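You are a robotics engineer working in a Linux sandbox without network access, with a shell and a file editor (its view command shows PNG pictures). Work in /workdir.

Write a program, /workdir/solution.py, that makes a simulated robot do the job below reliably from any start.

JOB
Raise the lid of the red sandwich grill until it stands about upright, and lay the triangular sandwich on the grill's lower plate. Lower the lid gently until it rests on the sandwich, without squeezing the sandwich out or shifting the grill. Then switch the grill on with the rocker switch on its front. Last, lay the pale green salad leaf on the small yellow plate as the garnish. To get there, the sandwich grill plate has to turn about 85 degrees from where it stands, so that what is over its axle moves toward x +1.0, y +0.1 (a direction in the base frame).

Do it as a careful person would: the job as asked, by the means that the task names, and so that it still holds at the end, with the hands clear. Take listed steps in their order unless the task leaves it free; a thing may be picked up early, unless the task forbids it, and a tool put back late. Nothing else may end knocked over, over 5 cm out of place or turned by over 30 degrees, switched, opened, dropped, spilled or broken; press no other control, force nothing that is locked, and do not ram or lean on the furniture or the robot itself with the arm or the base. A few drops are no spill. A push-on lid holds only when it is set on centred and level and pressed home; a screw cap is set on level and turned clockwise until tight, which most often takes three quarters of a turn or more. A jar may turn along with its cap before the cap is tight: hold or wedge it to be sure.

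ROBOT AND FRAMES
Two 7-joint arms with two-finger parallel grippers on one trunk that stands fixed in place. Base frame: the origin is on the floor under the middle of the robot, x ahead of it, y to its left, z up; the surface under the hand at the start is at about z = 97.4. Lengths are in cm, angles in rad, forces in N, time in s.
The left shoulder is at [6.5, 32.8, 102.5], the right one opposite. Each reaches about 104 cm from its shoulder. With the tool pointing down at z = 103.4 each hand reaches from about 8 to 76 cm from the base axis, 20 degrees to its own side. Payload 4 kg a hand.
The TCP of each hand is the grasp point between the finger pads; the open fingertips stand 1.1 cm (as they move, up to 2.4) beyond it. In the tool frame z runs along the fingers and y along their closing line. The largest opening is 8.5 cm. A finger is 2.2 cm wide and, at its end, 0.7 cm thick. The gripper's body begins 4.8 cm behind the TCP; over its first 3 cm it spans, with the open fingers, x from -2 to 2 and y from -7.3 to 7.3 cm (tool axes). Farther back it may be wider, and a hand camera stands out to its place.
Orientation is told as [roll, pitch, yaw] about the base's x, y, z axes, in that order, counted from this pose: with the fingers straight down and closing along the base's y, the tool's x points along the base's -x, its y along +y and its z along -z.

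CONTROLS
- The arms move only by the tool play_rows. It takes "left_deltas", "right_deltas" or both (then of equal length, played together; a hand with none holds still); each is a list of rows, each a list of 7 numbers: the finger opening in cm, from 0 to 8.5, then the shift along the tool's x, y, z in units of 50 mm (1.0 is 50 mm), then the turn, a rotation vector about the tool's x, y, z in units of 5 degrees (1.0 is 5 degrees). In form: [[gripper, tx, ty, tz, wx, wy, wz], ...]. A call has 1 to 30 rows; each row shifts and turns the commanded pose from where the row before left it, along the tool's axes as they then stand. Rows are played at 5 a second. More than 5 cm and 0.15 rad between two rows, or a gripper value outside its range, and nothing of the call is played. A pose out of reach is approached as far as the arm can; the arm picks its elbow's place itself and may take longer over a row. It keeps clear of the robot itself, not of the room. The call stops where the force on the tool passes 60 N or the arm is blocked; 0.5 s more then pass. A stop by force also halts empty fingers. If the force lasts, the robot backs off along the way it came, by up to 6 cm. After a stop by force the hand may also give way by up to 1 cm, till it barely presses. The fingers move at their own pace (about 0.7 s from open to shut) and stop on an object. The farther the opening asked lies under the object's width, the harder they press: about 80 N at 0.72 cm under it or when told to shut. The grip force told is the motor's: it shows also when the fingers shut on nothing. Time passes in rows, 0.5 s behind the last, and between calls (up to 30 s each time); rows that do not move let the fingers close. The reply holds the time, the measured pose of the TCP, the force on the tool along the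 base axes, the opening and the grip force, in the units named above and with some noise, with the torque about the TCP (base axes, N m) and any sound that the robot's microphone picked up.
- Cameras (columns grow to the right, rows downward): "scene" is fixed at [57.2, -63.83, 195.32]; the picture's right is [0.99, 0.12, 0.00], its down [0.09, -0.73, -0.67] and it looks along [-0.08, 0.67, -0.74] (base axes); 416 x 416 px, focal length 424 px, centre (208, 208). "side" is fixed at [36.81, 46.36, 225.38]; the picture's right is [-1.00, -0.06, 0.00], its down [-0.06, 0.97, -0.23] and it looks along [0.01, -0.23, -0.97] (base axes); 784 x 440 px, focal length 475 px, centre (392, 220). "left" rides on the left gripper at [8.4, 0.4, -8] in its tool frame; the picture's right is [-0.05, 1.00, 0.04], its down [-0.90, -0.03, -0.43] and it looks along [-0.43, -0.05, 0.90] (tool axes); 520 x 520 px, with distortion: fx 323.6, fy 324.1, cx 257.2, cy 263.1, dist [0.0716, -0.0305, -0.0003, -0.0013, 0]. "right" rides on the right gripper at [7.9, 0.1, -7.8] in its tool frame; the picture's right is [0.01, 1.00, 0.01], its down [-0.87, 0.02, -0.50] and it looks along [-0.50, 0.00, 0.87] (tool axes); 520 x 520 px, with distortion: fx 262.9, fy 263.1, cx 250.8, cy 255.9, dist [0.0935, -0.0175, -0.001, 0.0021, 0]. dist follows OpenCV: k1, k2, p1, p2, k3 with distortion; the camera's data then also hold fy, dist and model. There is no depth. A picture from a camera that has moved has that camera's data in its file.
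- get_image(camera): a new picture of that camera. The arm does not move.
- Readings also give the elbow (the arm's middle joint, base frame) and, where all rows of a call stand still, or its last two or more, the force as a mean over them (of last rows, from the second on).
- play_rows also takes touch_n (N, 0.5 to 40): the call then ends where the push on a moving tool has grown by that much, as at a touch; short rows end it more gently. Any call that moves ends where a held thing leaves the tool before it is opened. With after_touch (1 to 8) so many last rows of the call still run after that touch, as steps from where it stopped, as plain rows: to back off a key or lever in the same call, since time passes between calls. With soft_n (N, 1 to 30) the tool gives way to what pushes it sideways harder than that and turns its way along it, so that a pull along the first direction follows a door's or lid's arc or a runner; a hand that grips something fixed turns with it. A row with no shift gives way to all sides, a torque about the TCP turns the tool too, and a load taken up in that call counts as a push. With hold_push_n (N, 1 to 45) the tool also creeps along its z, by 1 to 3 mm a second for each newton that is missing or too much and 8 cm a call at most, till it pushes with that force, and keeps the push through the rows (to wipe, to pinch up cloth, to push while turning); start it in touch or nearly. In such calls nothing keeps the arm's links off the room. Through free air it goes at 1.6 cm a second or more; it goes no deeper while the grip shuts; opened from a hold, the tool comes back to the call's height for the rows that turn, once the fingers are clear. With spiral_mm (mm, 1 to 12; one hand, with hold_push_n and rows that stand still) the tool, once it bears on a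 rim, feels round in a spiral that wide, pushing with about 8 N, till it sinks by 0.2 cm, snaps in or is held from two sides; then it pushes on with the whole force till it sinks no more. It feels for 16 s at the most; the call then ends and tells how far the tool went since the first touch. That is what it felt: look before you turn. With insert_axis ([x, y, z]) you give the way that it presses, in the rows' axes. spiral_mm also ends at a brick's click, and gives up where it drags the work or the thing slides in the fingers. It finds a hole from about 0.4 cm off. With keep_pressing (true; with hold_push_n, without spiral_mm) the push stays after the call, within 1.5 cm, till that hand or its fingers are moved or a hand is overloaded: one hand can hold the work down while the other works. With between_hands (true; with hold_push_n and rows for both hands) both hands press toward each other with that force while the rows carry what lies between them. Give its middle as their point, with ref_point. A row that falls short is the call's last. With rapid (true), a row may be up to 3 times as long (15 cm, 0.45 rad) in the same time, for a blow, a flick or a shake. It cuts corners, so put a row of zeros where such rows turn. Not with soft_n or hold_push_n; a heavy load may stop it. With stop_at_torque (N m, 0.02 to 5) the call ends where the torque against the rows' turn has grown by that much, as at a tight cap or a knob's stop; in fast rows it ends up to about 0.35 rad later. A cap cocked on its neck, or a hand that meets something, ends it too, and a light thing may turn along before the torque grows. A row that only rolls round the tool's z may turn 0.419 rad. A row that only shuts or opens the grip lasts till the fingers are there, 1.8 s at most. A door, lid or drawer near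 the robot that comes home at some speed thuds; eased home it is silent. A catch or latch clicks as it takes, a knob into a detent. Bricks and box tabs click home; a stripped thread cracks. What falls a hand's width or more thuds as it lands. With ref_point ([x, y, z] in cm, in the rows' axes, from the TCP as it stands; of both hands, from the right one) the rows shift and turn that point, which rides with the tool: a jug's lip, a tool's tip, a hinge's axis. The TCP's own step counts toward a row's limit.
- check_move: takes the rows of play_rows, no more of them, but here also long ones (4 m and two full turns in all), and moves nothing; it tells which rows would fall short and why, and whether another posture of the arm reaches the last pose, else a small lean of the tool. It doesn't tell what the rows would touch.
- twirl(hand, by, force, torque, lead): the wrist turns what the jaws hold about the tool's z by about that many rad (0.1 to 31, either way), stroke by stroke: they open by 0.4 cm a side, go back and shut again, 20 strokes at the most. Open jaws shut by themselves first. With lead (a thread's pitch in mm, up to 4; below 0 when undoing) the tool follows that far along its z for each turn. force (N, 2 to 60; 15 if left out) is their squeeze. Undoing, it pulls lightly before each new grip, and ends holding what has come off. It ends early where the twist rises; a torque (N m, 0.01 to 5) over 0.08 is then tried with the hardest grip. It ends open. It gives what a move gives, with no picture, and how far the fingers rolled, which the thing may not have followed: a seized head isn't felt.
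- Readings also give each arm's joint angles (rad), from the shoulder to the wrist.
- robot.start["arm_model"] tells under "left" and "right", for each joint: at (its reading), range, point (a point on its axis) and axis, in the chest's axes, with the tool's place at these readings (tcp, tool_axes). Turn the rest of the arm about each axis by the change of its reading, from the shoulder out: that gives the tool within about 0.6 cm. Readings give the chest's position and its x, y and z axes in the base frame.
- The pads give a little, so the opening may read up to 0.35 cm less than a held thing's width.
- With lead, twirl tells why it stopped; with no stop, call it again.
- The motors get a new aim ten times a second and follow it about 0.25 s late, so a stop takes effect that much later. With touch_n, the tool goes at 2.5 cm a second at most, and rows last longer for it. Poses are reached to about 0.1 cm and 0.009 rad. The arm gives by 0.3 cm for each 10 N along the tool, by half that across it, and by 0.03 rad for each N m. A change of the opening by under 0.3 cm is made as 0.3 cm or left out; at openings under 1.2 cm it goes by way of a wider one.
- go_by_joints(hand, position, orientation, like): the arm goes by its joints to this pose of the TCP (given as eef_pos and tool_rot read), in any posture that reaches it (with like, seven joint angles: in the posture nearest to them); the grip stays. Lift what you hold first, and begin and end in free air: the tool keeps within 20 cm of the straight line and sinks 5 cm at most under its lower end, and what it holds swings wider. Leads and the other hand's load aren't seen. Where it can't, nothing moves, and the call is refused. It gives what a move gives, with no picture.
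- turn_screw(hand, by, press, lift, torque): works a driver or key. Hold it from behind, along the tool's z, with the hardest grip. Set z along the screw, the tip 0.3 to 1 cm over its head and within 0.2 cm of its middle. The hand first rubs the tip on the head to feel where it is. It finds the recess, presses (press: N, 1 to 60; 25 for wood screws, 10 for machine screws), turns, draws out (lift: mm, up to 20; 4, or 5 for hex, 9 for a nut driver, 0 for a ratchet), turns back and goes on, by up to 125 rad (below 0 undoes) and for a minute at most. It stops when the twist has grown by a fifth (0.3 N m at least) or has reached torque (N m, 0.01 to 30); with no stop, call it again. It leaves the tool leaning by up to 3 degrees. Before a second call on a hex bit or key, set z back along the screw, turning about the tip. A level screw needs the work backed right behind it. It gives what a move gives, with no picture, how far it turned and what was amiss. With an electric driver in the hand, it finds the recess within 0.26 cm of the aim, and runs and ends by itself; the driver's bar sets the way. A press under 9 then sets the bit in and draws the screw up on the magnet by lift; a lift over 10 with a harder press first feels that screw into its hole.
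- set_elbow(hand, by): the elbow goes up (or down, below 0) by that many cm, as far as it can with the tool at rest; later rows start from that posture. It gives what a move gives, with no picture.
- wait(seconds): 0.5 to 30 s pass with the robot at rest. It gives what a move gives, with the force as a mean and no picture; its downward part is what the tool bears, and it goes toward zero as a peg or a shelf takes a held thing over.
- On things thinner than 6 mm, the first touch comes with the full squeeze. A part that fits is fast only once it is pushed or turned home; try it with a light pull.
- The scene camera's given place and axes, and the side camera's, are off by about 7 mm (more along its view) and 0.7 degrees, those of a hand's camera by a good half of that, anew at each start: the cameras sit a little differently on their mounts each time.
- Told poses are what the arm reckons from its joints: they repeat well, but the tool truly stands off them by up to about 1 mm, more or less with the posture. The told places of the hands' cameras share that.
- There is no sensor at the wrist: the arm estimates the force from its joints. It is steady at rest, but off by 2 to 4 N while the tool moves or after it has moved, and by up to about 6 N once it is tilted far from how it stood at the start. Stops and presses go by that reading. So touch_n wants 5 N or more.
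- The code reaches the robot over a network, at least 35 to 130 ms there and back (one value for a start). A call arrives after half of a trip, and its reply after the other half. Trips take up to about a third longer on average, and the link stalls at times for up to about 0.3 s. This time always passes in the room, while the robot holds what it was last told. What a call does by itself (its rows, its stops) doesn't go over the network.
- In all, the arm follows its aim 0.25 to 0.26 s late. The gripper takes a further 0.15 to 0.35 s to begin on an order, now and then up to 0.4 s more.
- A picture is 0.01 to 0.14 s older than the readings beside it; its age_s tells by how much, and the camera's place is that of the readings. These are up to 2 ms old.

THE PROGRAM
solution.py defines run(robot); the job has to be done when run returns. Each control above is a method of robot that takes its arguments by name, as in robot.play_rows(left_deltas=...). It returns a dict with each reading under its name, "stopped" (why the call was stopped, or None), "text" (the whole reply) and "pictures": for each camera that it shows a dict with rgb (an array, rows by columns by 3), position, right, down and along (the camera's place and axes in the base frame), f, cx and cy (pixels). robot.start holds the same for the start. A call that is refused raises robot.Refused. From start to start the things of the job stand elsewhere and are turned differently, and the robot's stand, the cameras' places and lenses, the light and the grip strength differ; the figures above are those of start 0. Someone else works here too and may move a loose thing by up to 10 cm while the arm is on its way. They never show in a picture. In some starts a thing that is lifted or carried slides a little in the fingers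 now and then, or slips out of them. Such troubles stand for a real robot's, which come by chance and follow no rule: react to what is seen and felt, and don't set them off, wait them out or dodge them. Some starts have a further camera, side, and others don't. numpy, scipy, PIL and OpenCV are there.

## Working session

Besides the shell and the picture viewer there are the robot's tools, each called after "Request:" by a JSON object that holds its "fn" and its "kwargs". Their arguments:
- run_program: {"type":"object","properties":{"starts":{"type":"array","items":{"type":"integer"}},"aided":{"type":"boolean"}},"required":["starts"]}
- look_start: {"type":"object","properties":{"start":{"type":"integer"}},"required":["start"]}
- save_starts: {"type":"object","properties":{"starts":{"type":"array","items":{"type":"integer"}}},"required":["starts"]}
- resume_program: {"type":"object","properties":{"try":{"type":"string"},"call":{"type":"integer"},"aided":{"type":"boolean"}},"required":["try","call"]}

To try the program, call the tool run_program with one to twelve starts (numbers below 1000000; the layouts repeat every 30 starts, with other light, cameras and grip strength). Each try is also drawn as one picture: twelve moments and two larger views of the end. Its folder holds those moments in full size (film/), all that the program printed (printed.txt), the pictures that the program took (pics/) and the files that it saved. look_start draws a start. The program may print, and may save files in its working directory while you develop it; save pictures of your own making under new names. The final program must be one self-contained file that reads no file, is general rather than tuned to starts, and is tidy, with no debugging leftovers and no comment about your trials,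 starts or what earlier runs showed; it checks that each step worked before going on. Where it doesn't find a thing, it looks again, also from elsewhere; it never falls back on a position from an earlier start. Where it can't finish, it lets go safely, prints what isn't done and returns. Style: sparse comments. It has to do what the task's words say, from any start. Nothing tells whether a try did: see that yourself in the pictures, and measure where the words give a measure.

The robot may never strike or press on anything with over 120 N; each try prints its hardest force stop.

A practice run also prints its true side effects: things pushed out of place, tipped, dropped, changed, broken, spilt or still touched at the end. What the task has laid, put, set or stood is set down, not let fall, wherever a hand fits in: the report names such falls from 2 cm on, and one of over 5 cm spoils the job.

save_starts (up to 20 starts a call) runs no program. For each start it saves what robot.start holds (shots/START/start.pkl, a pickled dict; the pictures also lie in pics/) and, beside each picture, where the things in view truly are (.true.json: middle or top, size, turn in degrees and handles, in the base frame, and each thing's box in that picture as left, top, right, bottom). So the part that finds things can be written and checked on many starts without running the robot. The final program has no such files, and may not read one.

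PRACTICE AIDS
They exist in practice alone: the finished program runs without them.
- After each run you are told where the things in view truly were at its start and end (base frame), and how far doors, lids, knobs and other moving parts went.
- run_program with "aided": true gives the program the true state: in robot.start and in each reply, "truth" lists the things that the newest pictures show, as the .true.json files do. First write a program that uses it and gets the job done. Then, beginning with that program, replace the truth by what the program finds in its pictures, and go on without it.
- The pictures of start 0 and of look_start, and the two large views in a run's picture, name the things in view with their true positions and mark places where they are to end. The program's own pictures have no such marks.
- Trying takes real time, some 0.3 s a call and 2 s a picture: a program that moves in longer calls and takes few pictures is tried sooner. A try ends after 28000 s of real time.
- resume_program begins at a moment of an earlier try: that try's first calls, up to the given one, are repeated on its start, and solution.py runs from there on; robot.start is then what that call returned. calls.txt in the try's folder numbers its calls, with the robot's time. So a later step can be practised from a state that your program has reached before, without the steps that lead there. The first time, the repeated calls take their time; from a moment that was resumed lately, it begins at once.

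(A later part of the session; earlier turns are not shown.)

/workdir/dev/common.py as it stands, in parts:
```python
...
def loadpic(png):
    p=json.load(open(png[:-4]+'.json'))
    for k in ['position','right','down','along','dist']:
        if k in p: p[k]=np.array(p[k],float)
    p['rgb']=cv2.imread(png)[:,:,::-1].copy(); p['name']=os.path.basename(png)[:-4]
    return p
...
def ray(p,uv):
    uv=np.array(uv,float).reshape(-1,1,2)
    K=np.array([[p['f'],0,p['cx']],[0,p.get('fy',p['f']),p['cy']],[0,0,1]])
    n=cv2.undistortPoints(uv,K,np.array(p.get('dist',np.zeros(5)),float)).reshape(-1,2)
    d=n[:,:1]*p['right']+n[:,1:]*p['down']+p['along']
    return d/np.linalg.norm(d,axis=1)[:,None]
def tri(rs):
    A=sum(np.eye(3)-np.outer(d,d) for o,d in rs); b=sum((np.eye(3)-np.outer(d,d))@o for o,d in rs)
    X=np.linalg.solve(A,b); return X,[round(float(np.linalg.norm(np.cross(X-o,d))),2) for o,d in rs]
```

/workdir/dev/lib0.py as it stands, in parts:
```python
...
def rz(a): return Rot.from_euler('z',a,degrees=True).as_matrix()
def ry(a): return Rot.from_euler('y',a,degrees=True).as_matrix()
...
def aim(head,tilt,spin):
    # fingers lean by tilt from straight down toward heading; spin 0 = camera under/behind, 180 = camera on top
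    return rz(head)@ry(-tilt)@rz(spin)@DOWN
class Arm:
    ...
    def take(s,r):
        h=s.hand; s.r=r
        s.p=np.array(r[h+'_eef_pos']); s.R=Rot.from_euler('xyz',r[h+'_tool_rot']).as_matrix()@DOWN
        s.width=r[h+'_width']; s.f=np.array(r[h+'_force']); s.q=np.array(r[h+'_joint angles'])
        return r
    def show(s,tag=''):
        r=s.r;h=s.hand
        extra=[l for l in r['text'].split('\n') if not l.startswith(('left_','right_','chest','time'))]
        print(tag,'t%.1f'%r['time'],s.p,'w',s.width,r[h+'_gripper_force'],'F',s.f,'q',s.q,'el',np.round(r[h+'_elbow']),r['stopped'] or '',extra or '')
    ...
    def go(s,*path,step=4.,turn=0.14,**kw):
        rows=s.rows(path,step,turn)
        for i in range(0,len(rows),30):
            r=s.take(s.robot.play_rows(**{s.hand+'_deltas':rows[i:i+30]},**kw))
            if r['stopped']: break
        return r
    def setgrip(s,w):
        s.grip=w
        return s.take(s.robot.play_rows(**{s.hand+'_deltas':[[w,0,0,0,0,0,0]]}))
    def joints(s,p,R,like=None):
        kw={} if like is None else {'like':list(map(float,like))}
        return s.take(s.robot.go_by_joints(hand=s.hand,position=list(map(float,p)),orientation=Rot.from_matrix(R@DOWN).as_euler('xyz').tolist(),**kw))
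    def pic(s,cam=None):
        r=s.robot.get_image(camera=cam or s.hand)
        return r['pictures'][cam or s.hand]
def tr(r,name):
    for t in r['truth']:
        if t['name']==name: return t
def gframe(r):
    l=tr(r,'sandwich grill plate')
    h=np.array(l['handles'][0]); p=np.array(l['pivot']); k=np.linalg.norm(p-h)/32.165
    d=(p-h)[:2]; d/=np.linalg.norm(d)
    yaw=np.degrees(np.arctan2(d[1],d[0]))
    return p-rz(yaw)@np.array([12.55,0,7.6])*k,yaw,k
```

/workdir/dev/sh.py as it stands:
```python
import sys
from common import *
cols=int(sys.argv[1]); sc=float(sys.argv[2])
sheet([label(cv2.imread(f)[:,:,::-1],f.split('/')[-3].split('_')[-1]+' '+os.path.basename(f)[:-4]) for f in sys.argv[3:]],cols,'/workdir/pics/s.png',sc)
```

```bash
cd /workdir; d=$(ls -d runs/* | tail -1); cut -c1-260 $d/printed.txt | sed 's/\["left joints allow.*//'; python3 dev/sh.py 3 1 $(ls $PWD/$d/pics/*.png | grep -v 000_ | tail -9)
```

```text
canon t6.0 [ 39.98  24.97 124.01] w 8.51 0.1 F [-1.3  2.   0.5] q [ 1.02 -0.23  0.45  1.5   0.33  1.47  1.03] el [  2.  41. 144.]  
pre t7.5 [ 47.62  19.   112.44] w 5.52 0.0 F [-0.8  1.6  0.2] q [ 0.94 -0.1   0.27  1.96  0.7   0.84  0.45] el [  4.  37. 144.]  
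in t8.9 [ 52.87  19.5  106.54] w 5.52 0.1 F [-0.8  1.9 -0.3] q [0.85 0.06 0.34 2.01 0.73 0.56 0.44] el [  8.  31. 144.]  
grip 3 t10.3 [ 52.88  19.49 106.53] w 3.05 0.0 F [-0.7  2.1 -0.4] q [0.85 0.06 0.35 2.01 0.73 0.56 0.44] el [  8.  31. 144.]  
grip 2.6 t11.3 [ 52.88  19.49 106.53] w 2.63 0.2 F [-0.7  1.9 -0.4] q [0.85 0.06 0.35 2.01 0.73 0.56 0.44] el [  8.  31. 144.]  
grip 2.3 t12.6 [ 52.89  19.49 106.54] w 2.32 0.2 F [-0.6  1.6 -0.5] q [0.85 0.06 0.35 2.01 0.73 0.56 0.44] el [  8.  31. 144.]  
grip 2.0 t13.9 [ 52.9   19.5  106.56] w 2.27 29.5 F [-1.1  1.6  0.3] q [0.85 0.06 0.35 2.01 0.73 0.56 0.44] el [  8.  31. 144.]  
th 2 t15.8 [ 52.95  19.49 107.54] w 2.27 29.3 F [ 0.1  0.5 -5.7] q [0.85 0.05 0.34 1.99 0.71 0.59 0.47] el [  8.  32. 144.]  
      (1.7, [84.9, 22.4, 105.0], array([-0.01,  0.06, -0.  ])) [-0.05, 0.53, -0.3]
th 10 t17.2 [ 53.48  19.55 112.07] w 2.32 29.5 F [-2.5  3.5 -4.4] q [0.85 0.01 0.33 1.88 0.65 0.71 0.56] el [  7.  33. 145.]  
      (9.7, [84.9, 22.4, 105.0], array([-0.04,  0.03,  0.21])) [-0.29, 0.6, -0.15]
th 20 t18.6 [ 55.06  19.68 117.51] w 2.32 30.1 F [-10.1   5.3  -2.3] q [0.83 0.   0.33 1.73 0.56 0.81 0.71] el [  7.  33. 145.]  
      (19.7, [84.9, 22.4, 105.0], array([ 0.  , -0.02,  0.32])) [-0.41, 0.4, -0.37]
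th 30 t20.1 [ 57.95  19.93 122.58] w 2.27 30.0 F [-7.5  2.   0.4] q [0.8  0.02 0.34 1.6  0.53 0.84 0.81] el [  7.  33. 144.]  
      (30.3, [84.9, 22.4, 105.0], array([-0.07,  0.02,  0.09])) [-0.13, 0.81, -0.21]
th 40 t21.5 [ 61.51  20.25 126.74] w 2.27 29.3 F [-5.3  3.4 -2.4] q [0.79 0.05 0.35 1.52 0.62 0.79 0.77] el [  8.  32. 145.]  
      (40.0, [84.9, 22.4, 105.0], array([-0.07, -0.01, -0.26])) [-0.3, 0.35, -0.29]
th 50 t22.9 [ 65.58  20.61 130.45] w 2.27 29.5 F [-4.4  4.2 -1.2] q [0.74 0.09 0.37 1.46 0.64 0.68 0.78] el [ 10.  31. 144.]  
      (49.8, [84.9, 22.4, 105.0], array([-0.01, -0.05, -0.23])) [-0.35, 0.44, -0.55]
th 60 t24.3 [ 70.2   21.01 133.46] w 2.27 29.7 F [-2.7  2.4 -1. ] q [0.69 0.17 0.39 1.38 0.66 0.58 0.78] el [ 12.  29. 144.]  
      (59.7, [84.9, 22.4, 105.0], array([-0.11, -0.06, -0.23])) [-0.21, 0.62, -0.24]
th 70 t25.7 [ 75.37  21.47 135.66] w 2.27 29.5 F [-2.5  1.2 -1.1] q [0.65 0.26 0.43 1.32 0.73 0.42 0.69] el [ 15.  27. 143.]  
      (69.8, [84.9, 22.4, 105.0], array([-0.04,  0.  , -0.17])) [0.13, 0.67, -0.7]
th 80 t27.2 [ 80.82  22.01 136.89] w 2.27 29.7 F [-1.   0.8 -3.7] q [0.62 0.38 0.51 1.23 0.8  0.27 0.58] el [ 19.  24. 142.]  
      (79.8, [84.9, 22.4, 105.0], array([-0.  , -0.09, -0.14])) [0.22, 0.46, -0.58]
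th 85 t28.6 [ 83.58  22.27 137.13] w 2.27 29.8 F [-0.5  2.5 -3.1] q [0.63 0.45 0.61 1.2  0.84 0.18 0.47] el [ 21.  22. 140.]  
      (84.8, [84.9, 22.4, 105.0], array([-0.04, -0.06, -0.08])) [0.15, 0.36, -0.88]
open t30.5 [ 83.55  22.28 137.17] w 4.56 0.0 F [-0.8  6.1 -0.1] q [0.64 0.46 0.62 1.2  0.84 0.17 0.47] el [ 22.  22. 140.]  
(100.0, [85.2, 22.4, 104.9], array([0.02, 0.37, 9.85]))
(100.0, [84.9, 22.4, 105.0], array([-0.01, -0.06,  8.4 ]))
back t35.1 [ 71.76  21.4  138.26] w 4.56 0.2 F [-0.3  7.  -1.1] q [1.34 0.28 1.26 1.54 1.12 0.18 0.16] el [ 10.  21. 143.]  
(100.0, [84.9, 22.4, 105.0], array([ 0.47,  0.07, 20.27]))
(100.0, [84.9, 22.4, 105.0], array([ 0.42,  0.14, 20.24]))
 t39.7 [ 47.46  19.02 127.48] w 8.51 0.0 F [0.3 3.1 1. ] q [ 1.64 -0.23  0.71  1.56  0.81  1.32  0.55] el [  7.  42. 144.]  
 t42.1 [ 57.43  20.03 122.36] w 8.51 0.1 F [-1.1  0.3 -0.5] q [ 0.77  0.48  1.04  0.84 -0.44  1.75  1.49] el [ 21.  20. 140.]  
 t45.2 [ 57.46  19.83 122.36] w 8.51 0.1 F [0.5 0.9 0. ] q [ 0.67  0.43  0.73  0.84 -0.25  1.7   2.97] el [ 20.  23. 141.]  
 t47.4 [ 41.13  33.46 122.41] w 8.51 0.0 F [-1.3  2.8  1.2] q [ 0.91 -0.35  0.22  1.85  0.8   1.32  1.94] el [ -2.  45. 142.]  
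 t50.2 [ 39.42  53.38 122.41] w 8.51 0.0 F [1.  0.6 0.3] q [ 0.85 -0.36  1.08  1.47  0.24  1.41  1.77] el [ -3.  44. 142.]  
 t52.1 [ 46.15  33.93 127.33] w 8.51 0.1 F [-1.3  1.6  1.7] q [ 0.84 -0.1   0.72  1.29  0.15  1.5   1.39] el [  4.  36. 144.]  
```

View /workdir/pics/s.png

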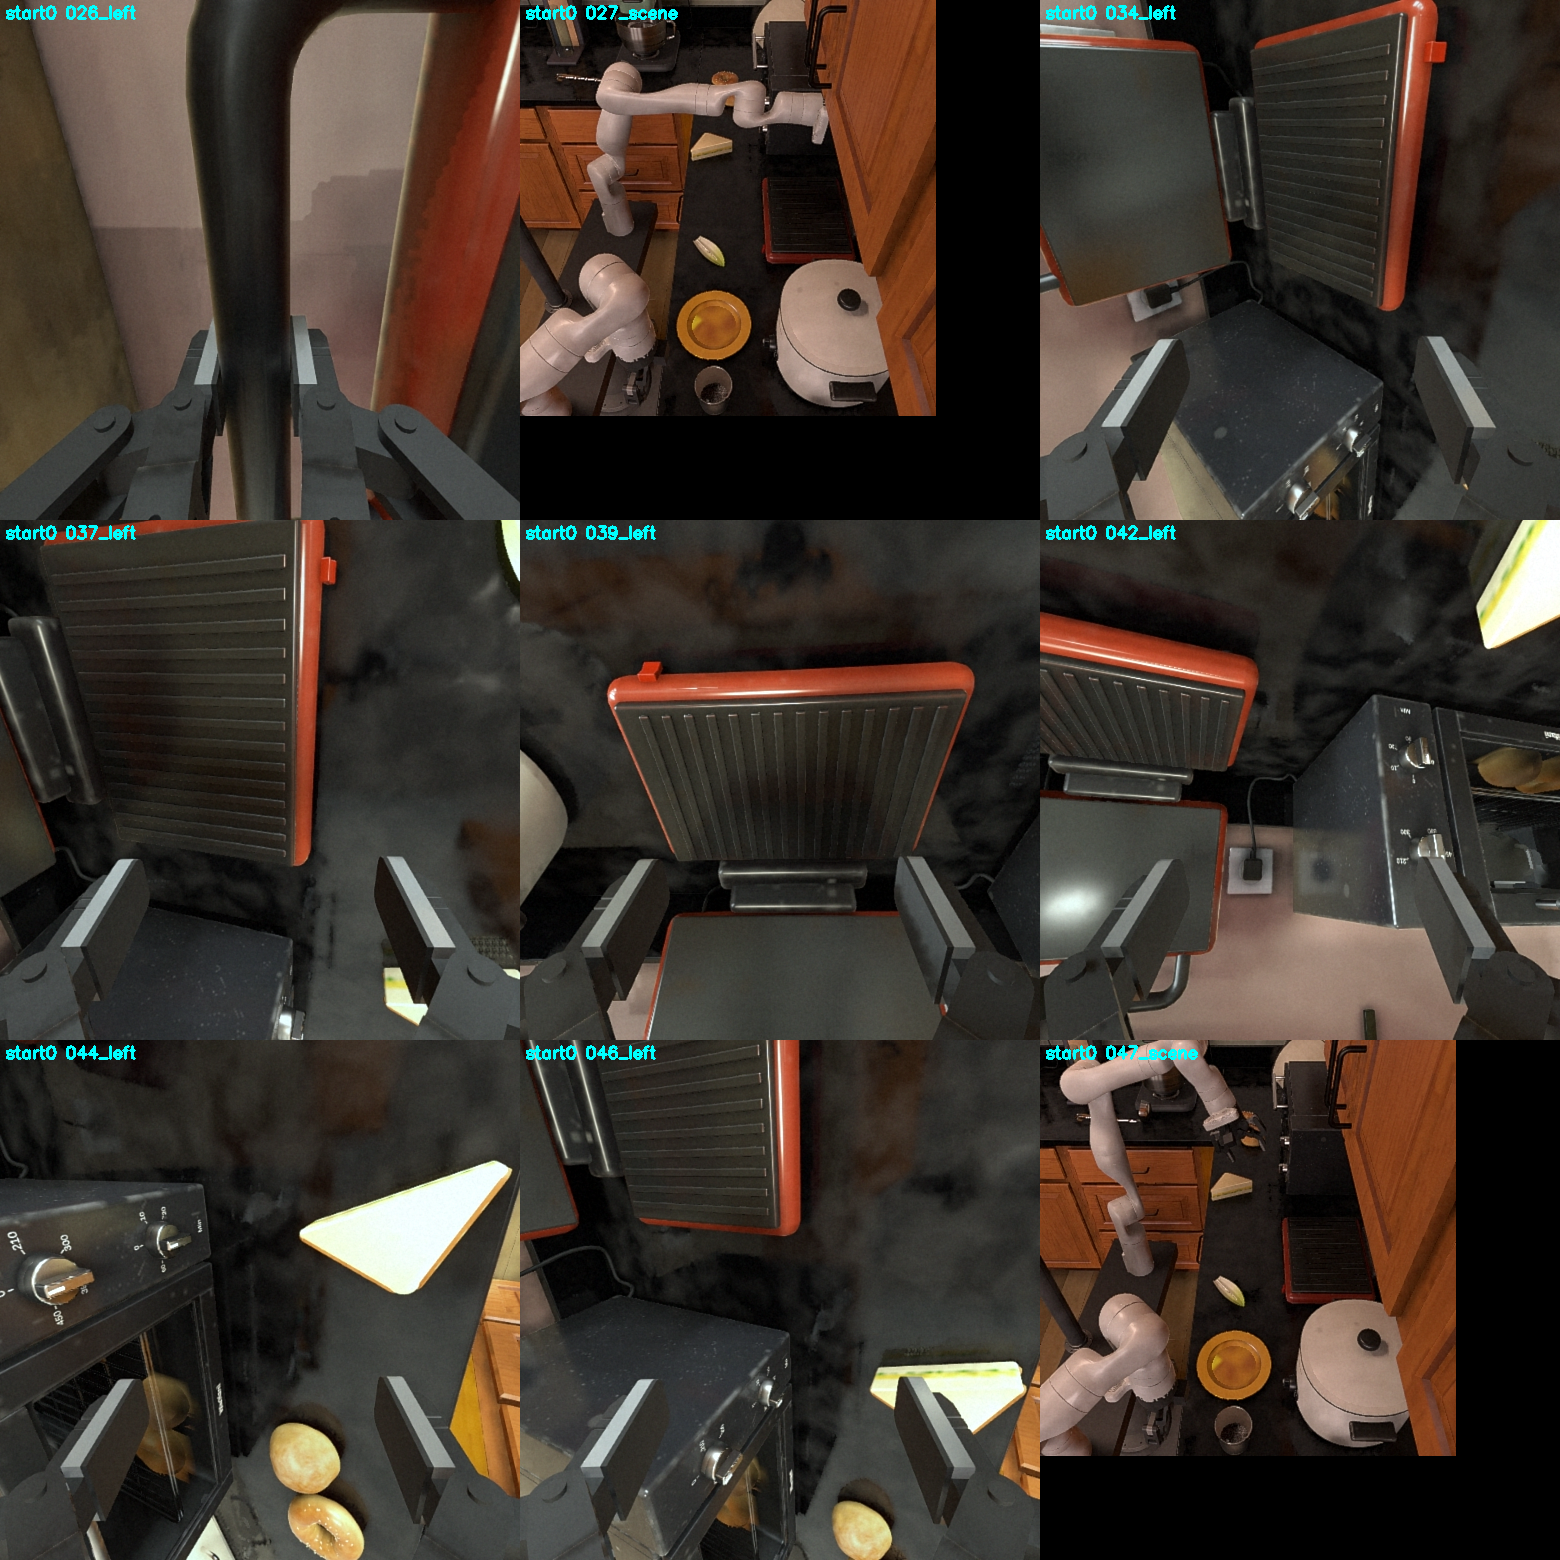

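```bash
cd /workdir/dev; cat >> common.py <<'E'
def tri_pics(run,s,obs,cam='left'):
    o,R,k=gframe(s); rs=[]
    for n,u,v in obs:
        p=loadpic('/workdir/runs/%s/pics/%03d_%s.png'%(run,n,cam))
        rs.append(((p['position']-o)@R/k, ray(p,[u%520,v%520])[0]@R))
    return tri(rs)
E
python3 -c "
from common import *
t=lambda *o:tri_pics('004_start0',0,o)
print('oven front bottom',t((34,1381,383),(37,292,938),(42,1374,696),(44,204,1186),(46,788,1333)))
print('oven front top',t((34,1252,510),(42,1393,925)))
print('oven back top',t((34,1131,356),(42,1293,910)))
print('socket',t((34,1160,297),(42,1251,870)))
print('rib right end',t((34,1388,46),(37,285,561),(39,643,716)))
print('rib left end',t((34,1367,293),(37,285,838),(39,944,708),(42,1232,700),(46,768,1203)))
t=lambda *o:tri_pics('003_start0',0,o)
print('socket corner',t((9,750,379),(11,1273,247),(16,216,974),(18,778,977)))
print('socket corner',t((9,792,379),(11,1311,246),(16,271,974),(18,833,977)))
"
cd ..; cat dev/lib0.py > solution.py; cat >> solution.py <<'E'
def run(robot):
    L=Arm(robot,'left')
    o,yaw,k=gframe(robot.start); G=rz(yaw)
    bar=lambda th:o+k*G@(np.array([12.55,4,7.6])+ry(th)@np.array([-32.13,0,1.5]))
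    def lid(): 
        t=tr(L.r,'sandwich grill plate'); return (t['now'],t['pivot'],(np.array(t['handles'][0])-L.p)@L.R) if t else None
    L.go((L.p+[0,0,8],L.R))
    L.joints([40,25,124],aim(0,25,90),[0,0,0,1.6,0,1.2,0]); L.show('canon'); L.pic()
    R=aim(yaw,30,90)
    L.go((bar(0)-8*R[:,2],R,5.5)); L.show('pre')
    L.go((bar(0),R),step=2); L.show('in')
    L.setgrip(2.1*k)
    prev=0
    for th in [30,65,70,73,76,79,82,85,90,99]:
        L.go(*[(bar(t),aim(yaw,np.interp(t,[0,25,65,85,100],[30,42,65,80,85]),90)) for t in np.linspace(prev,th,8)[1:]]); prev=th
        L.show('th %s'%th); print('     ',lid())
        if th in(85,90): continue
        L.setgrip(2.3*k+0.4); print('     ',lid()); L.take(robot.wait(seconds=2)); print('     ',lid(),L.f)
        if lid()[0]>95: break
        L.setgrip(2.1*k)
    L.setgrip(5)
    L.go((L.p-22*L.R[:,2],L.R),step=2); L.show('back'); print(lid()); L.pic()
    L.go((L.p+[0,0,-6],aim(yaw,80,0))); L.pic()
    L.go((L.p+[-8,0,0],aim(yaw,80,0))); L.pic()
    L.go((L.p+[0,0,10],aim(yaw,80,0))); L.pic()
E
cat > dev/pr.sh <<'E'
#!/bin/bash
for d in $(ls -d /workdir/runs/* | tail -${1:-1}); do echo "== $d"; cut -c1-${2:-260} $d/printed.txt | sed -E 's/\[?"(left|right) joints allow.*//'; done
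E
chmod +x dev/pr.sh; sed -i "s/if not l.startswith(('left_','right_','chest','time'))/if not l.startswith(('left_','right_','chest','time')) and 'joints allow' not in l/" dev/lib0.py solution.py
```

```text
oven front bottom (array([-11.3 ,  29.99,   1.37]), [0.55, 0.27, 0.32, 0.29, 0.14])
oven front top (array([-11.56,  29.57,  26.5 ]), [0.33, 0.33])
oven back top (array([25.19, 30.54, 26.69]), [0.23, 0.23])
socket (array([26.28, 22.05, 19.15]), [0.2, 0.2])
rib right end (array([-11.59, -12.68,   5.34]), [0.49, 0.06, 0.48])
rib left end (array([-10.95,  12.61,   4.69]), [1.03, 1.14, 0.82, 0.81, 0.91])
socket corner (array([ 24.51, -18.43,  14.97]), [0.32, 0.64, 0.39, 0.32])
socket corner (array([26.17, -9.47, 14.89]), [0.22, 0.28, 0.3, 0.37])
```

Request:
{"fn": "run_program", "kwargs": {"starts": [0,5], "aided": true}}

```text
start 0: the program ran to its end; ended at 89 s after 48 calls; force stops 0; side effects: none; picture: runs/005_start0/film.png
truly, at the start (base frame, cm): sandwich grill plate middle [69.9, 21.1, 107.4], turned to -0.0 degrees (shut 0.0, open 100.0); sandwich middle [37.3, 52.9, 99.8], turned 25.0 degrees; sandwich grill switch middle [58.9, 8.3, 100.4], turned to -7.0 degrees (shut -7.0, open 7.0); endive leaf middle [43.3, 7.8, 98.2], turned -133.0 degrees; used plate middle [47.8, -14.9, 98.5], turned -123.0 degrees; rice cup middle [50.2, -32.4, 102.0], turned -136.0 degrees; toaster oven temperature dial middle [56.3, 54.0, 118.0], turned to 0.0 degrees (shut 0.0, open 270.0); toaster oven timer dial middle [56.3, 54.0, 107.4], turned to 0.0 degrees (shut 0.0, open 270.0); rice cooker heat dial middle [61.8, -20.4, 103.0], turned to 210.0 degrees (shut 210.0, open 0.0); can cupboard drawer middle [52.8, 37.2, 82.0], slid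 to 0.0 (shut 0.0, open 43.6); popping corn cup middle [68.8, -43.3, 102.0], turned -52.0 degrees; sandwich grill middle [72.4, 21.3, 101.0], turned -85.0 degrees; rice cooker lid middle [75.7, -19.2, 120.4], turned -85.0 degrees; rice cooker middle [75.7, -19.2, 107.6], turned -85.0 degrees
truly, at the end (base frame, cm): sandwich grill plate middle [90.1, 23.0, 119.4], turned to 100.0 degrees (shut 0.0, open 100.0); sandwich middle [37.3, 52.9, 99.8], turned 25.0 degrees; second sandwich grill plate top [70.9, 21.2, 103.7], turned -85.0 degrees; endive leaf middle [43.3, 7.8, 98.2], turned -133.0 degrees; used plate middle [47.8, -14.9, 98.5], turned -123.0 degrees; rice cup middle [50.2, -32.4, 102.0], turned -136.0 degrees; rice cooker heat dial middle [61.8, -20.4, 103.0], turned to 210.0 degrees (shut 210.0, open 0.0); popping corn cup middle [68.8, -43.3, 102.0], turned -52.0 degrees; toaster oven temperature dial middle [56.3, 54.0, 118.0], turned to 0.0 degrees (shut 0.0, open 270.0); rice cooker lid middle [75.7, -19.2, 120.4], turned -85.0 degrees; rice cooker middle [75.7, -19.2, 107.6], turned -85.0 degrees; sandwich grill middle [72.7, 21.4, 101.0], turned -85.0 degrees
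truly, parts that move: sandwich grill plate turns from 0 (shut) to 100 (open) degrees: -0 at the start, -0 to 100 on the way, 100 at the end; sandwich grill switch turns from -7 (shut) to 7 (open) degrees: -7 at the start, -7 to -7 on the way, -7 at the end; toaster oven temperature dial turns from 0 (shut) to 270 (open) degrees: 0 at the start, 0 to 0 on the way, 0 at the end; toaster oven timer dial turns from 0 (shut) to 270 (open) degrees: 0 at the start, 0 to 0 on the way, 0 at the end; rice cooker heat dial turns from 210 (shut) to 0 (open) degrees: 210 at the start, 210 to 210 on the way, 210 at the end; can cupboard drawer slides from 0 (shut) to 436 (open) mm: 0 at the start, 0 to 0 on the way, 0 at the end
 el [ 15.  27. 143.]  
      (69.9, [84.9, 22.4, 105.0], array([ 3.96, -0.07, -0.07]))
      (68.9, [84.9, 22.4, 105.0], array([ 3.88,  0.14, -0.6 ]))
      (68.9, [84.9, 22.4, 105.0], array([ 3.91,  0.16, -0.63])) [-2.7  3.  -3. ]
th 73 t37.8 [ 76.6   25.58 136.1 ] w 2.27 14.0 F [  3.2   4.7 -14.9] q [0.58 0.28 0.52 1.2  0.24 0.5  1.17] el [ 16.  27. 143.]  
      (72.6, [84.9, 22.4, 105.2], array([ 3.96, -0.05, -0.49]))
      (72.3, [84.9, 22.4, 105.0], array([ 3.92,  0.22, -0.21]))
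      (72.3, [84.9, 22.4, 105.0], array([ 3.92,  0.22, -0.21])) [  2.    3.6 -11.9]
th 76 t44.9 [ 78.15  25.79 136.49] w 2.27 22.7 F [  0.7   3.5 -14.1] q [0.56 0.32 0.51 1.18 0.23 0.46 1.17] el [ 18.  26. 142.]  
      (75.7, [84.9, 22.4, 105.0], array([ 4.  , -0.07, -0.13]))
      (73.8, [84.9, 22.4, 105.0], array([ 3.88,  0.24, -1.14]))
      (73.9, [84.9, 22.4, 105.0], array([ 3.88,  0.14, -1.11])) [-1.1  4.2 -0.4]
th 79 t54.2 [ 79.81  25.96 137.08] w 2.27 14.5 F [  3.9   1.7 -16. ] q [0.54 0.35 0.51 1.16 0.23 0.41 1.16] el [ 19.  26. 142.]  
      (78.8, [84.8, 22.6, 105.7], array([ 3.89, -0.05, -1.02]))
      (77.6, [84.9, 22.6, 105.2], array([ 3.9 ,  0.29, -1.01]))
      (77.6, [84.9, 22.6, 105.2], array([ 3.9 ,  0.29, -1.01])) [  3.6   2.4 -15.6]
th 82 t61.6 [ 81.5   26.21 137.32] w 2.49 33.8 F [  0.7   4.2 -15.5] q [0.51 0.38 0.51 1.14 0.23 0.35 1.15] el [ 20.  26. 142.]  
      (81.6, [84.8, 22.7, 105.6], array([ 3.84, -0.06, -0.98]))
      (80.5, [85.0, 22.7, 105.2], array([ 3.86,  0.25, -0.9 ]))
      (80.5, [85.0, 22.7, 105.2], array([ 3.86,  0.25, -0.9 ])) [  1.    2.7 -16.9]
th 85 t68.6 [ 83.11  26.43 137.14] w 2.49 35.1 F [ 0.2  5.5 -8.9] q [0.5  0.41 0.52 1.13 0.23 0.28 1.13] el [ 21.  25. 141.]  
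      (83.6, [85.0, 22.7, 105.2], array([ 3.87,  0.  , -0.88]))
th 90 t70.6 [ 86.03  26.55 137.02] w 2.69 48.1 F [ -0.1   6.3 -10.8] q [0.45 0.48 0.5  1.07 0.23 0.24 1.12] el [ 24.  25. 140.]  
      (87.7, [85.1, 22.6, 105.0], array([ 3.88, -0.05, -1.01]))
th 99 t72.6 [ 91.05  27.02 136.72] w 2.97 67.1 F [-3.   6.2 -8.8] q [0.38 0.61 0.48 0.93 0.2  0.18 1.1 ] el [ 29.  25. 137.]  
      (95.7, [85.2, 22.6, 105.0], array([ 3.89, -0.06, -1.62]))
      (96.2, [85.2, 22.6, 105.0], array([ 3.87,  0.13, -1.27]))
      (100.0, [85.2, 22.6, 105.0], array([3.89, 0.1 , 0.78])) [-0.3  6.2 -2. ]
back t82.6 [ 69.2   25.07 138.2 ] w 5.01 0.1 F [-1.   5.5  0.7] q [1.57 0.28 1.63 1.65 0.34 0.03 0.95] el [  7.  21. 143.]  
(100.0, [85.2, 22.6, 105.0], array([ 3.92, -0.16, 22.8 ]))

start 5: the program ran to its end; ended at 89 s after 48 calls; force stops 0; side effects: none; picture: runs/005_start5/film.png
truly, at the start (base frame, cm): sandwich grill plate middle [65.2, 7.4, 94.1], turned to -0.0 degrees (shut 0.0, open 100.0); sandwich middle [42.8, 42.3, 87.5], turned 141.0 degrees; sandwich grill switch middle [54.0, -2.4, 88.0], turned to -7.0 degrees (shut -7.0, open 7.0); endive leaf middle [44.3, -0.2, 86.0], turned 64.0 degrees; used plate middle [41.1, -19.6, 86.3], turned 65.0 degrees; rice cooker lid middle [65.3, -28.3, 105.6], turned -93.0 degrees; toaster oven temperature dial middle [57.3, 37.7, 103.4], turned to 0.0 degrees (shut 0.0, open 270.0); rice cooker heat dial middle [53.1, -27.6, 90.3], turned to 210.0 degrees (shut 210.0, open 0.0); rice cooker middle [65.3, -28.3, 94.3], turned -93.0 degrees; popping corn cup middle [49.7, -46.3, 89.4], turned -99.0 degrees; toaster oven timer dial middle [57.3, 37.7, 94.2], turned to 0.0 degrees (shut 0.0, open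 270.0); rice cup middle [37.6, -43.8, 89.4], turned -152.0 degrees; toaster oven door middle [59.6, 58.2, 98.8], turned to -0.0 degrees (shut 0.0, open 88.0); bread roll middle [43.6, 60.0, 87.6]; rice cooker plug middle [88.6, -40.7, 102.7], turned -93.0 degrees; popcorn bowl middle [50.5, -66.3, 89.3], turned -60.0 degrees
truly, at the end (base frame, cm): sandwich grill plate middle [83.2, 6.7, 104.7], turned to 100.0 degrees (shut 0.0, open 100.0); sandwich middle [42.8, 42.3, 87.5], turned 141.0 degrees; second sandwich grill plate top [66.3, 7.4, 90.9], turned -92.0 degrees; sandwich grill switch middle [54.7, -2.5, 88.0], turned to -7.0 degrees (shut -7.0, open 7.0); endive leaf middle [44.3, -0.2, 86.0], turned 64.0 degrees; used plate middle [41.1, -19.6, 86.3], turned 65.0 degrees; rice cooker lid middle [65.3, -28.3, 105.6], turned -93.0 degrees; rice cooker heat dial middle [53.1, -27.6, 90.3], turned to 210.0 degrees (shut 210.0, open 0.0); rice cooker middle [65.3, -28.3, 94.3], turned -93.0 degrees; popping corn cup middle [49.7, -46.3, 89.4], turned -99.0 degrees; rice cup middle [37.6, -43.8, 89.4], turned -152.0 degrees; toaster oven temperature dial middle [57.3, 37.7, 103.4], turned to 0.0 degrees (shut 0.0, open 270.0); sandwich grill middle [67.9, 7.3, 88.6], turned -92.0 degrees; rice cooker plug middle [88.6, -40.7, 102.7], turned -93.0 degrees; popcorn bowl middle [50.5, -66.3, 89.3], turned -60.0 degrees; toaster oven timer dial middle [57.3, 37.7, 94.2], turned to 0.0 degrees (shut 0.0, open 270.0)
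truly, parts that move: sandwich grill plate turns from 0 (shut) to 100 (open) degrees: -0 at the start, -0 to 100 on the way, 100 at the end; sandwich grill switch turns from -7 (shut) to 7 (open) degrees: -7 at the start, -7 to -7 on the way, -7 at the end; toaster oven temperature dial turns from 0 (shut) to 270 (open) degrees: 0 at the start, 0 to 0 on the way, 0 at the end; rice cooker heat dial turns from 210 (shut) to 0 (open) degrees: 210 at the start, 210 to 210 on the way, 210 at the end; toaster oven timer dial turns from 0 (shut) to 270 (open) degrees: 0 at the start, 0 to 0 on the way, 0 at the end; toaster oven door turns from 0 (shut) to 88 (open) degrees: -0 at the start, -0 to -0 on the way, -0 at the end; can cupboard drawer slides from 0 (shut) to 382 (open) mm: 0 at the start, 0 to 0 on the way, 0 at the end
2.  19. 142.]  
      (70.2, [78.3, 6.7, 92.1], array([ 3.29, -0.11,  0.21]))
      (69.6, [78.3, 6.7, 92.1], array([ 3.33,  0.1 , -0.08]))
      (69.6, [78.3, 6.7, 92.1], array([ 3.31,  0.09, -0.08])) [ 3.8 -0.5  1.9]
th 73 t37.6 [ 71.47  10.45 119.39] w 2.01 15.2 F [ 5.8 -3.6 -4.6] q [ 1.27  0.47  1.1   1.71  1.18  0.01 -0.05] el [ 13.  15. 140.]  
      (73.0, [78.3, 6.7, 92.1], array([ 3.35, -0.06,  0.11]))
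      (72.0, [78.3, 6.7, 92.1], array([ 3.29,  0.13, -0.41]))
      (72.0, [78.3, 6.7, 92.1], array([ 3.27,  0.13, -0.43])) [ 4.7 -0.1  3. ]
th 76 t46.5 [ 72.93  10.65 119.67] w 2.01 15.2 F [  7.6  -5.3 -13. ] q [ 1.29  0.55  1.22  1.69  1.13 -0.09 -0.08] el [ 13.  12. 138.]  
      (75.5, [78.5, 7.2, 92.2], array([ 3.26, -0.07, -0.18]))
      (73.5, [78.6, 7.2, 92.1], array([ 3.27,  0.1 , -1.14]))
      (73.6, [78.6, 7.2, 92.1], array([ 3.27,  0.15, -1.17])) [ 6.1 -2.9 -0.7]
th 79 t54.8 [ 74.12  10.84 120.62] w 1.95 13.2 F [  7.5  -0.4 -14.3] q [ 1.28  0.61  1.27  1.67  1.09 -0.14 -0.08] el [ 14.  10. 137.]  
      (80.5, [77.5, 8.4, 93.0], array([ 3.17, -0.11, -0.73]))
      (79.0, [77.6, 8.4, 92.5], array([ 3.2 ,  0.25, -0.76]))
      (79.0, [77.6, 8.4, 92.5], array([ 3.19,  0.24, -0.76])) [  7.9   0.4 -13.6]
th 82 t61.2 [ 75.76  10.39 120.13] w 2.01 14.8 F [ 6.6  0.5 -5.8] q [ 1.27  0.73  1.38  1.66  0.96 -0.27 -0.05] el [ 15.   6. 133.]  
      (80.9, [78.1, 7.7, 92.3], array([ 3.24, -0.04, -0.69]))
      (81.2, [78.2, 7.7, 92.1], array([ 3.23, -0.14, -0.72]))
      (81.2, [78.2, 7.7, 92.1], array([ 3.23, -0.14, -0.72])) [ 5.  -2.1  4.7]
th 85 t70.0 [ 77.12  10.02 120.07] w 2.01 15.0 F [ 5.5  2.6 -8.9] q [ 1.25  0.79  1.4   1.63  0.9  -0.28 -0.05] el [ 17.   5. 132.]  
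      (82.6, [78.5, 6.9, 92.2], array([ 3.16, -0.11, -0.8 ]))
th 90 t72.8 [ 79.69   9.71 121.32] w 2.01 16.4 F [  7.3  -1.7 -14.2] q [ 1.19  0.85  1.41  1.56  0.81 -0.33 -0.05] el [ 19.   4. 130.]  
      (91.5, [78.4, 6.6, 93.2], array([ 3.25, -0.08, -0.62]))
th 99 t75.0 [ 84.12   9.9  119.8 ] w 2.01 16.2 F [  4.8  -0.7 -10.5] q [ 1.09  1.    1.46  1.47  0.72 -0.39 -0.13] el [ 24.   2. 125.]  
      (96.8, [78.9, 6.9, 92.1], array([ 3.22, -0.05, -0.35]))
      (96.8, [78.9, 6.9, 92.1], array([ 3.22,  0.17, -0.37]))
      (96.8, [78.9, 6.9, 92.1], array([ 3.21,  0.16, -0.38])) [ 6.8 -2.8 -1.9]
back t84.0 [ 62.32  11.14 121.57] w 4.99 0.0 F [ 6.6 -1.5  5.9] q [ 1.7   0.88  1.84  2.08  0.65 -0.48  0.12] el [  3.   0. 129.]  
(100.0, [78.9, 6.9, 92.1], array([ 3.29,  0.08, 23.08]))
```

```bash
cd /workdir; dev/pr.sh 2
```

```text
== /workdir/runs/005_start0
canon t6.0 [ 39.99  25.01 123.98] w 8.51 0.1 F [-1.2  1.8  0.5] q [ 1.   -0.23  0.44  1.51  0.32  1.47  1.05] el [  1.  41. 144.]  
pre t7.8 [ 48.58  23.18 113.43] w 5.52 0.0 F [-0.2  2.4 -0.1] q [ 0.93 -0.06  0.5   1.76  0.34  0.99  0.94] el [  5.  35. 144.]  
in t9.3 [ 52.58  23.46 106.56] w 5.52 0.0 F [ 0.   0.9 -1.7] q [0.85 0.08 0.56 1.86 0.23 0.73 1.05] el [  9.  31. 144.]  
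th 30 t12.8 [ 57.3   23.88 122.32] w 2.27 24.5 F [-6.9  1.8 -1.6] q [ 0.86 -0.    0.51  1.57  0.4   0.89  0.99] el [  7.  33. 145.]  
      (29.5, [84.9, 22.4, 105.0], array([ 3.91, -0.02,  0.18]))
      (28.9, [84.9, 22.4, 105.0], array([3.88, 0.18, 0.3 ]))
      (28.9, [84.9, 22.4, 105.0], array([3.88, 0.18, 0.3 ])) [-3.6  2.6 -1.7]
th 65 t20.7 [ 72.72  25.23 134.85] w 2.27 14.5 F [-2.   3.6 -2.6] q [0.64 0.22 0.53 1.24 0.26 0.61 1.17] el [ 14.  28. 144.]  
      (65.5, [84.9, 22.4, 105.0], array([ 3.94, -0.03, -0.09]))
      (65.2, [84.9, 22.4, 105.0], array([ 3.93,  0.13, -0.17]))
      (65.1, [84.9, 22.4, 105.0], array([ 3.93,  0.18, -0.14])) [-1.7  3.  -1.6]
th 70 t28.5 [ 75.    25.45 135.72] w 2.27 15.3 F [ 1.8  2.8 -8.6] q [0.61 0.26 0.52 1.22 0.24 0.55 1.18] el [ 15.  27. 143.]  
      (69.9, [84.9, 22.4, 105.0], array([ 3.96, -0.07, -0.07]))
      (68.9, [84.9, 22.4, 105.0], array([ 3.88,  0.14, -0.6 ]))
      (68.9, [84.9, 22.4, 105.0], array([ 3.91,  0.16, -0.63])) [-2.7  3.  -3. ]
th 73 t37.8 [ 76.6   25.58 136.1 ] w 2.27 14.0 F [  3.2   4.7 -14.9] q [0.58 0.28 0.52 1.2  0.24 0.5  1.17] el [ 16.  27. 143.]  
      (72.6, [84.9, 22.4, 105.2], array([ 3.96, -0.05, -0.49]))
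      (72.3, [84.9, 22.4, 105.0], array([ 3.92,  0.22, -0.21]))
      (72.3, [84.9, 22.4, 105.0], array([ 3.92,  0.22, -0.21])) [  2.    3.6 -11.9]
th 76 t44.9 [ 78.15  25.79 136.49] w 2.27 22.7 F [  0.7   3.5 -14.1] q [0.56 0.32 0.51 1.18 0.23 0.46 1.17] el [ 18.  26. 142.]  
      (75.7, [84.9, 22.4, 105.0], array([ 4.  , -0.07, -0.13]))
      (73.8, [84.9, 22.4, 105.0], array([ 3.88,  0.24, -1.14]))
      (73.9, [84.9, 22.4, 105.0], array([ 3.88,  0.14, -1.11])) [-1.1  4.2 -0.4]
th 79 t54.2 [ 79.81  25.96 137.08] w 2.27 14.5 F [  3.9   1.7 -16. ] q [0.54 0.35 0.51 1.16 0.23 0.41 1.16] el [ 19.  26. 142.]  
      (78.8, [84.8, 22.6, 105.7], array([ 3.89, -0.05, -1.02]))
      (77.6, [84.9, 22.6, 105.2], array([ 3.9 ,  0.29, -1.01]))
      (77.6, [84.9, 22.6, 105.2], array([ 3.9 ,  0.29, -1.01])) [  3.6   2.4 -15.6]
th 82 t61.6 [ 81.5   26.21 137.32] w 2.49 33.8 F [  0.7   4.2 -15.5] q [0.51 0.38 0.51 1.14 0.23 0.35 1.15] el [ 20.  26. 142.]  
      (81.6, [84.8, 22.7, 105.6], array([ 3.84, -0.06, -0.98]))
      (80.5, [85.0, 22.7, 105.2], array([ 3.86,  0.25, -0.9 ]))
      (80.5, [85.0, 22.7, 105.2], array([ 3.86,  0.25, -0.9 ])) [  1.    2.7 -16.9]
th 85 t68.6 [ 83.11  26.43 137.14] w 2.49 35.1 F [ 0.2  5.5 -8.9] q [0.5  0.41 0.52 1.13 0.23 0.28 1.13] el [ 21.  25. 141.]  
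      (83.6, [85.0, 22.7, 105.2], array([ 3.87,  0.  , -0.88]))
th 90 t70.6 [ 86.03  26.55 137.02] w 2.69 48.1 F [ -0.1   6.3 -10.8] q [0.45 0.48 0.5  1.07 0.23 0.24 1.12] el [ 24.  25. 140.]  
      (87.7, [85.1, 22.6, 105.0], array([ 3.88, -0.05, -1.01]))
th 99 t72.6 [ 91.05  27.02 136.72] w 2.97 67.1 F [-3.   6.2 -8.8] q [0.38 0.61 0.48 0.93 0.2  0.18 1.1 ] el [ 29.  25. 137.]  
      (95.7, [85.2, 22.6, 105.0], array([ 3.89, -0.06, -1.62]))
      (96.2, [85.2, 22.6, 105.0], array([ 3.87,  0.13, -1.27]))
      (100.0, [85.2, 22.6, 105.0], array([3.89, 0.1 , 0.78])) [-0.3  6.2 -2. ]
back t82.6 [ 69.2   25.07 138.2 ] w 5.01 0.1 F [-1.   5.5  0.7] q [1.57 0.28 1.63 1.65 0.34 0.03 0.95] el [  7.  21. 143.]  
(100.0, [85.2, 22.6, 105.0], array([ 3.92, -0.16, 22.8 ]))
== /workdir/runs/005_start5
canon t7.5 [ 40.05  24.95 123.99] w 8.53 0.2 F [ 1.7 -0.5  0.8] q [ 0.99 -0.23  0.43  1.5   0.32  1.47  1.05] el [  1.  41. 144.]  
pre t9.4 [ 46.35  11.81 100.38] w 5.52 0.2 F [ 1.1 -0.4  1.1] q [0.98 0.13 0.34 2.01 0.44 0.61 0.65] el [ 10.  29. 144.]  
in t11.0 [50.41 11.69 93.48] w 5.52 0.1 F [0.6 0.1 0.3] q [0.91 0.33 0.38 2.05 0.37 0.35 0.73] el [ 15.  23. 142.]  
th 30 t14.3 [ 54.67  11.49 107.29] w 2.01 13.8 F [-2.9  0.9  0.3] q [1.1  0.15 0.53 1.93 0.67 0.49 0.52] el [ 10.  28. 144.]  
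      (29.9, [78.3, 6.7, 92.1], array([ 3.59, -0.08,  0.09]))
      (29.1, [78.3, 6.7, 92.1], array([3.6 , 0.11, 0.14]))
      (29.1, [78.3, 6.7, 92.1], array([3.6 , 0.12, 0.14])) [ 1.5  0.  -1.2]
th 65 t21.9 [ 68.02  10.72 118.32] w 2.01 15.5 F [ 2.8  1.3 -0.6] q [1.09 0.29 0.72 1.72 1.04 0.26 0.22] el [ 12.  22. 143.]  
      (65.7, [78.3, 6.7, 92.1], array([ 3.42, -0.02,  0.07]))
      (65.5, [78.3, 6.7, 92.1], array([ 3.27,  0.15, -0.03]))
      (65.5, [78.3, 6.7, 92.1], array([ 3.31,  0.15, -0.05])) [ 4.1 -0.1  0. ]
th 70 t29.4 [ 69.96  10.5  119.08] w 2.01 14.7 F [ 5.  -3.5 -3.8] q [1.21 0.37 0.93 1.72 1.15 0.13 0.05] el [ 12.  19. 142.]  
      (70.2, [78.3, 6.7, 92.1], array([ 3.29, -0.11,  0.21]))
      (69.6, [78.3, 6.7, 92.1], array([ 3.33,  0.1 , -0.08]))
      (69.6, [78.3, 6.7, 92.1], array([ 3.31,  0.09, -0.08])) [ 3.8 -0.5  1.9]
th 73 t37.6 [ 71.47  10.45 119.39] w 2.01 15.2 F [ 5.8 -3.6 -4.6] q [ 1.27  0.47  1.1   1.71  1.18  0.01 -0.05] el [ 13.  15. 140.]  
      (73.0, [78.3, 6.7, 92.1], array([ 3.35, -0.06,  0.11]))
      (72.0, [78.3, 6.7, 92.1], array([ 3.29,  0.13, -0.41]))
      (72.0, [78.3, 6.7, 92.1], array([ 3.27,  0.13, -0.43])) [ 4.7 -0.1  3. ]
th 76 t46.5 [ 72.93  10.65 119.67] w 2.01 15.2 F [  7.6  -5.3 -13. ] q [ 1.29  0.55  1.22  1.69  1.13 -0.09 -0.08] el [ 13.  12. 138.]  
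      (75.5, [78.5, 7.2, 92.2], array([ 3.26, -0.07, -0.18]))
      (73.5, [78.6, 7.2, 92.1], array([ 3.27,  0.1 , -1.14]))
      (73.6, [78.6, 7.2, 92.1], array([ 3.27,  0.15, -1.17])) [ 6.1 -2.9 -0.7]
th 79 t54.8 [ 74.12  10.84 120.62] w 1.95 13.2 F [  7.5  -0.4 -14.3] q [ 1.28  0.61  1.27  1.67  1.09 -0.14 -0.08] el [ 14.  10. 137.]  
      (80.5, [77.5, 8.4, 93.0], array([ 3.17, -0.11, -0.73]))
      (79.0, [77.6, 8.4, 92.5], array([ 3.2 ,  0.25, -0.76]))
      (79.0, [77.6, 8.4, 92.5], array([ 3.19,  0.24, -0.76])) [  7.9   0.4 -13.6]
th 82 t61.2 [ 75.76  10.39 120.13] w 2.01 14.8 F [ 6.6  0.5 -5.8] q [ 1.27  0.73  1.38  1.66  0.96 -0.27 -0.05] el [ 15.   6. 133.]  
      (80.9, [78.1, 7.7, 92.3], array([ 3.24, -0.04, -0.69]))
      (81.2, [78.2, 7.7, 92.1], array([ 3.23, -0.14, -0.72]))
      (81.2, [78.2, 7.7, 92.1], array([ 3.23, -0.14, -0.72])) [ 5.  -2.1  4.7]
th 85 t70.0 [ 77.12  10.02 120.07] w 2.01 15.0 F [ 5.5  2.6 -8.9] q [ 1.25  0.79  1.4   1.63  0.9  -0.28 -0.05] el [ 17.   5. 132.]  
      (82.6, [78.5, 6.9, 92.2], array([ 3.16, -0.11, -0.8 ]))
th 90 t72.8 [ 79.69   9.71 121.32] w 2.01 16.4 F [  7.3  -1.7 -14.2] q [ 1.19  0.85  1.41  1.56  0.81 -0.33 -0.05] el [ 19.   4. 130.]  
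      (91.5, [78.4, 6.6, 93.2], array([ 3.25, -0.08, -0.62]))
th 99 t75.0 [ 84.12   9.9  119.8 ] w 2.01 16.2 F [  4.8  -0.7 -10.5] q [ 1.09  1.    1.46  1.47  0.72 -0.39 -0.13] el [ 24.   2. 125.]  
      (96.8, [78.9, 6.9, 92.1], array([ 3.22, -0.05, -0.35]))
      (96.8, [78.9, 6.9, 92.1], array([ 3.22,  0.17, -0.37]))
      (96.8, [78.9, 6.9, 92.1], array([ 3.21,  0.16, -0.38])) [ 6.8 -2.8 -1.9]
back t84.0 [ 62.32  11.14 121.57] w 4.99 0.0 F [ 6.6 -1.5  5.9] q [ 1.7   0.88  1.84  2.08  0.65 -0.48  0.12] el [  3.   0. 129.]  
(100.0, [78.9, 6.9, 92.1], array([ 3.29,  0.08, 23.08]))
```

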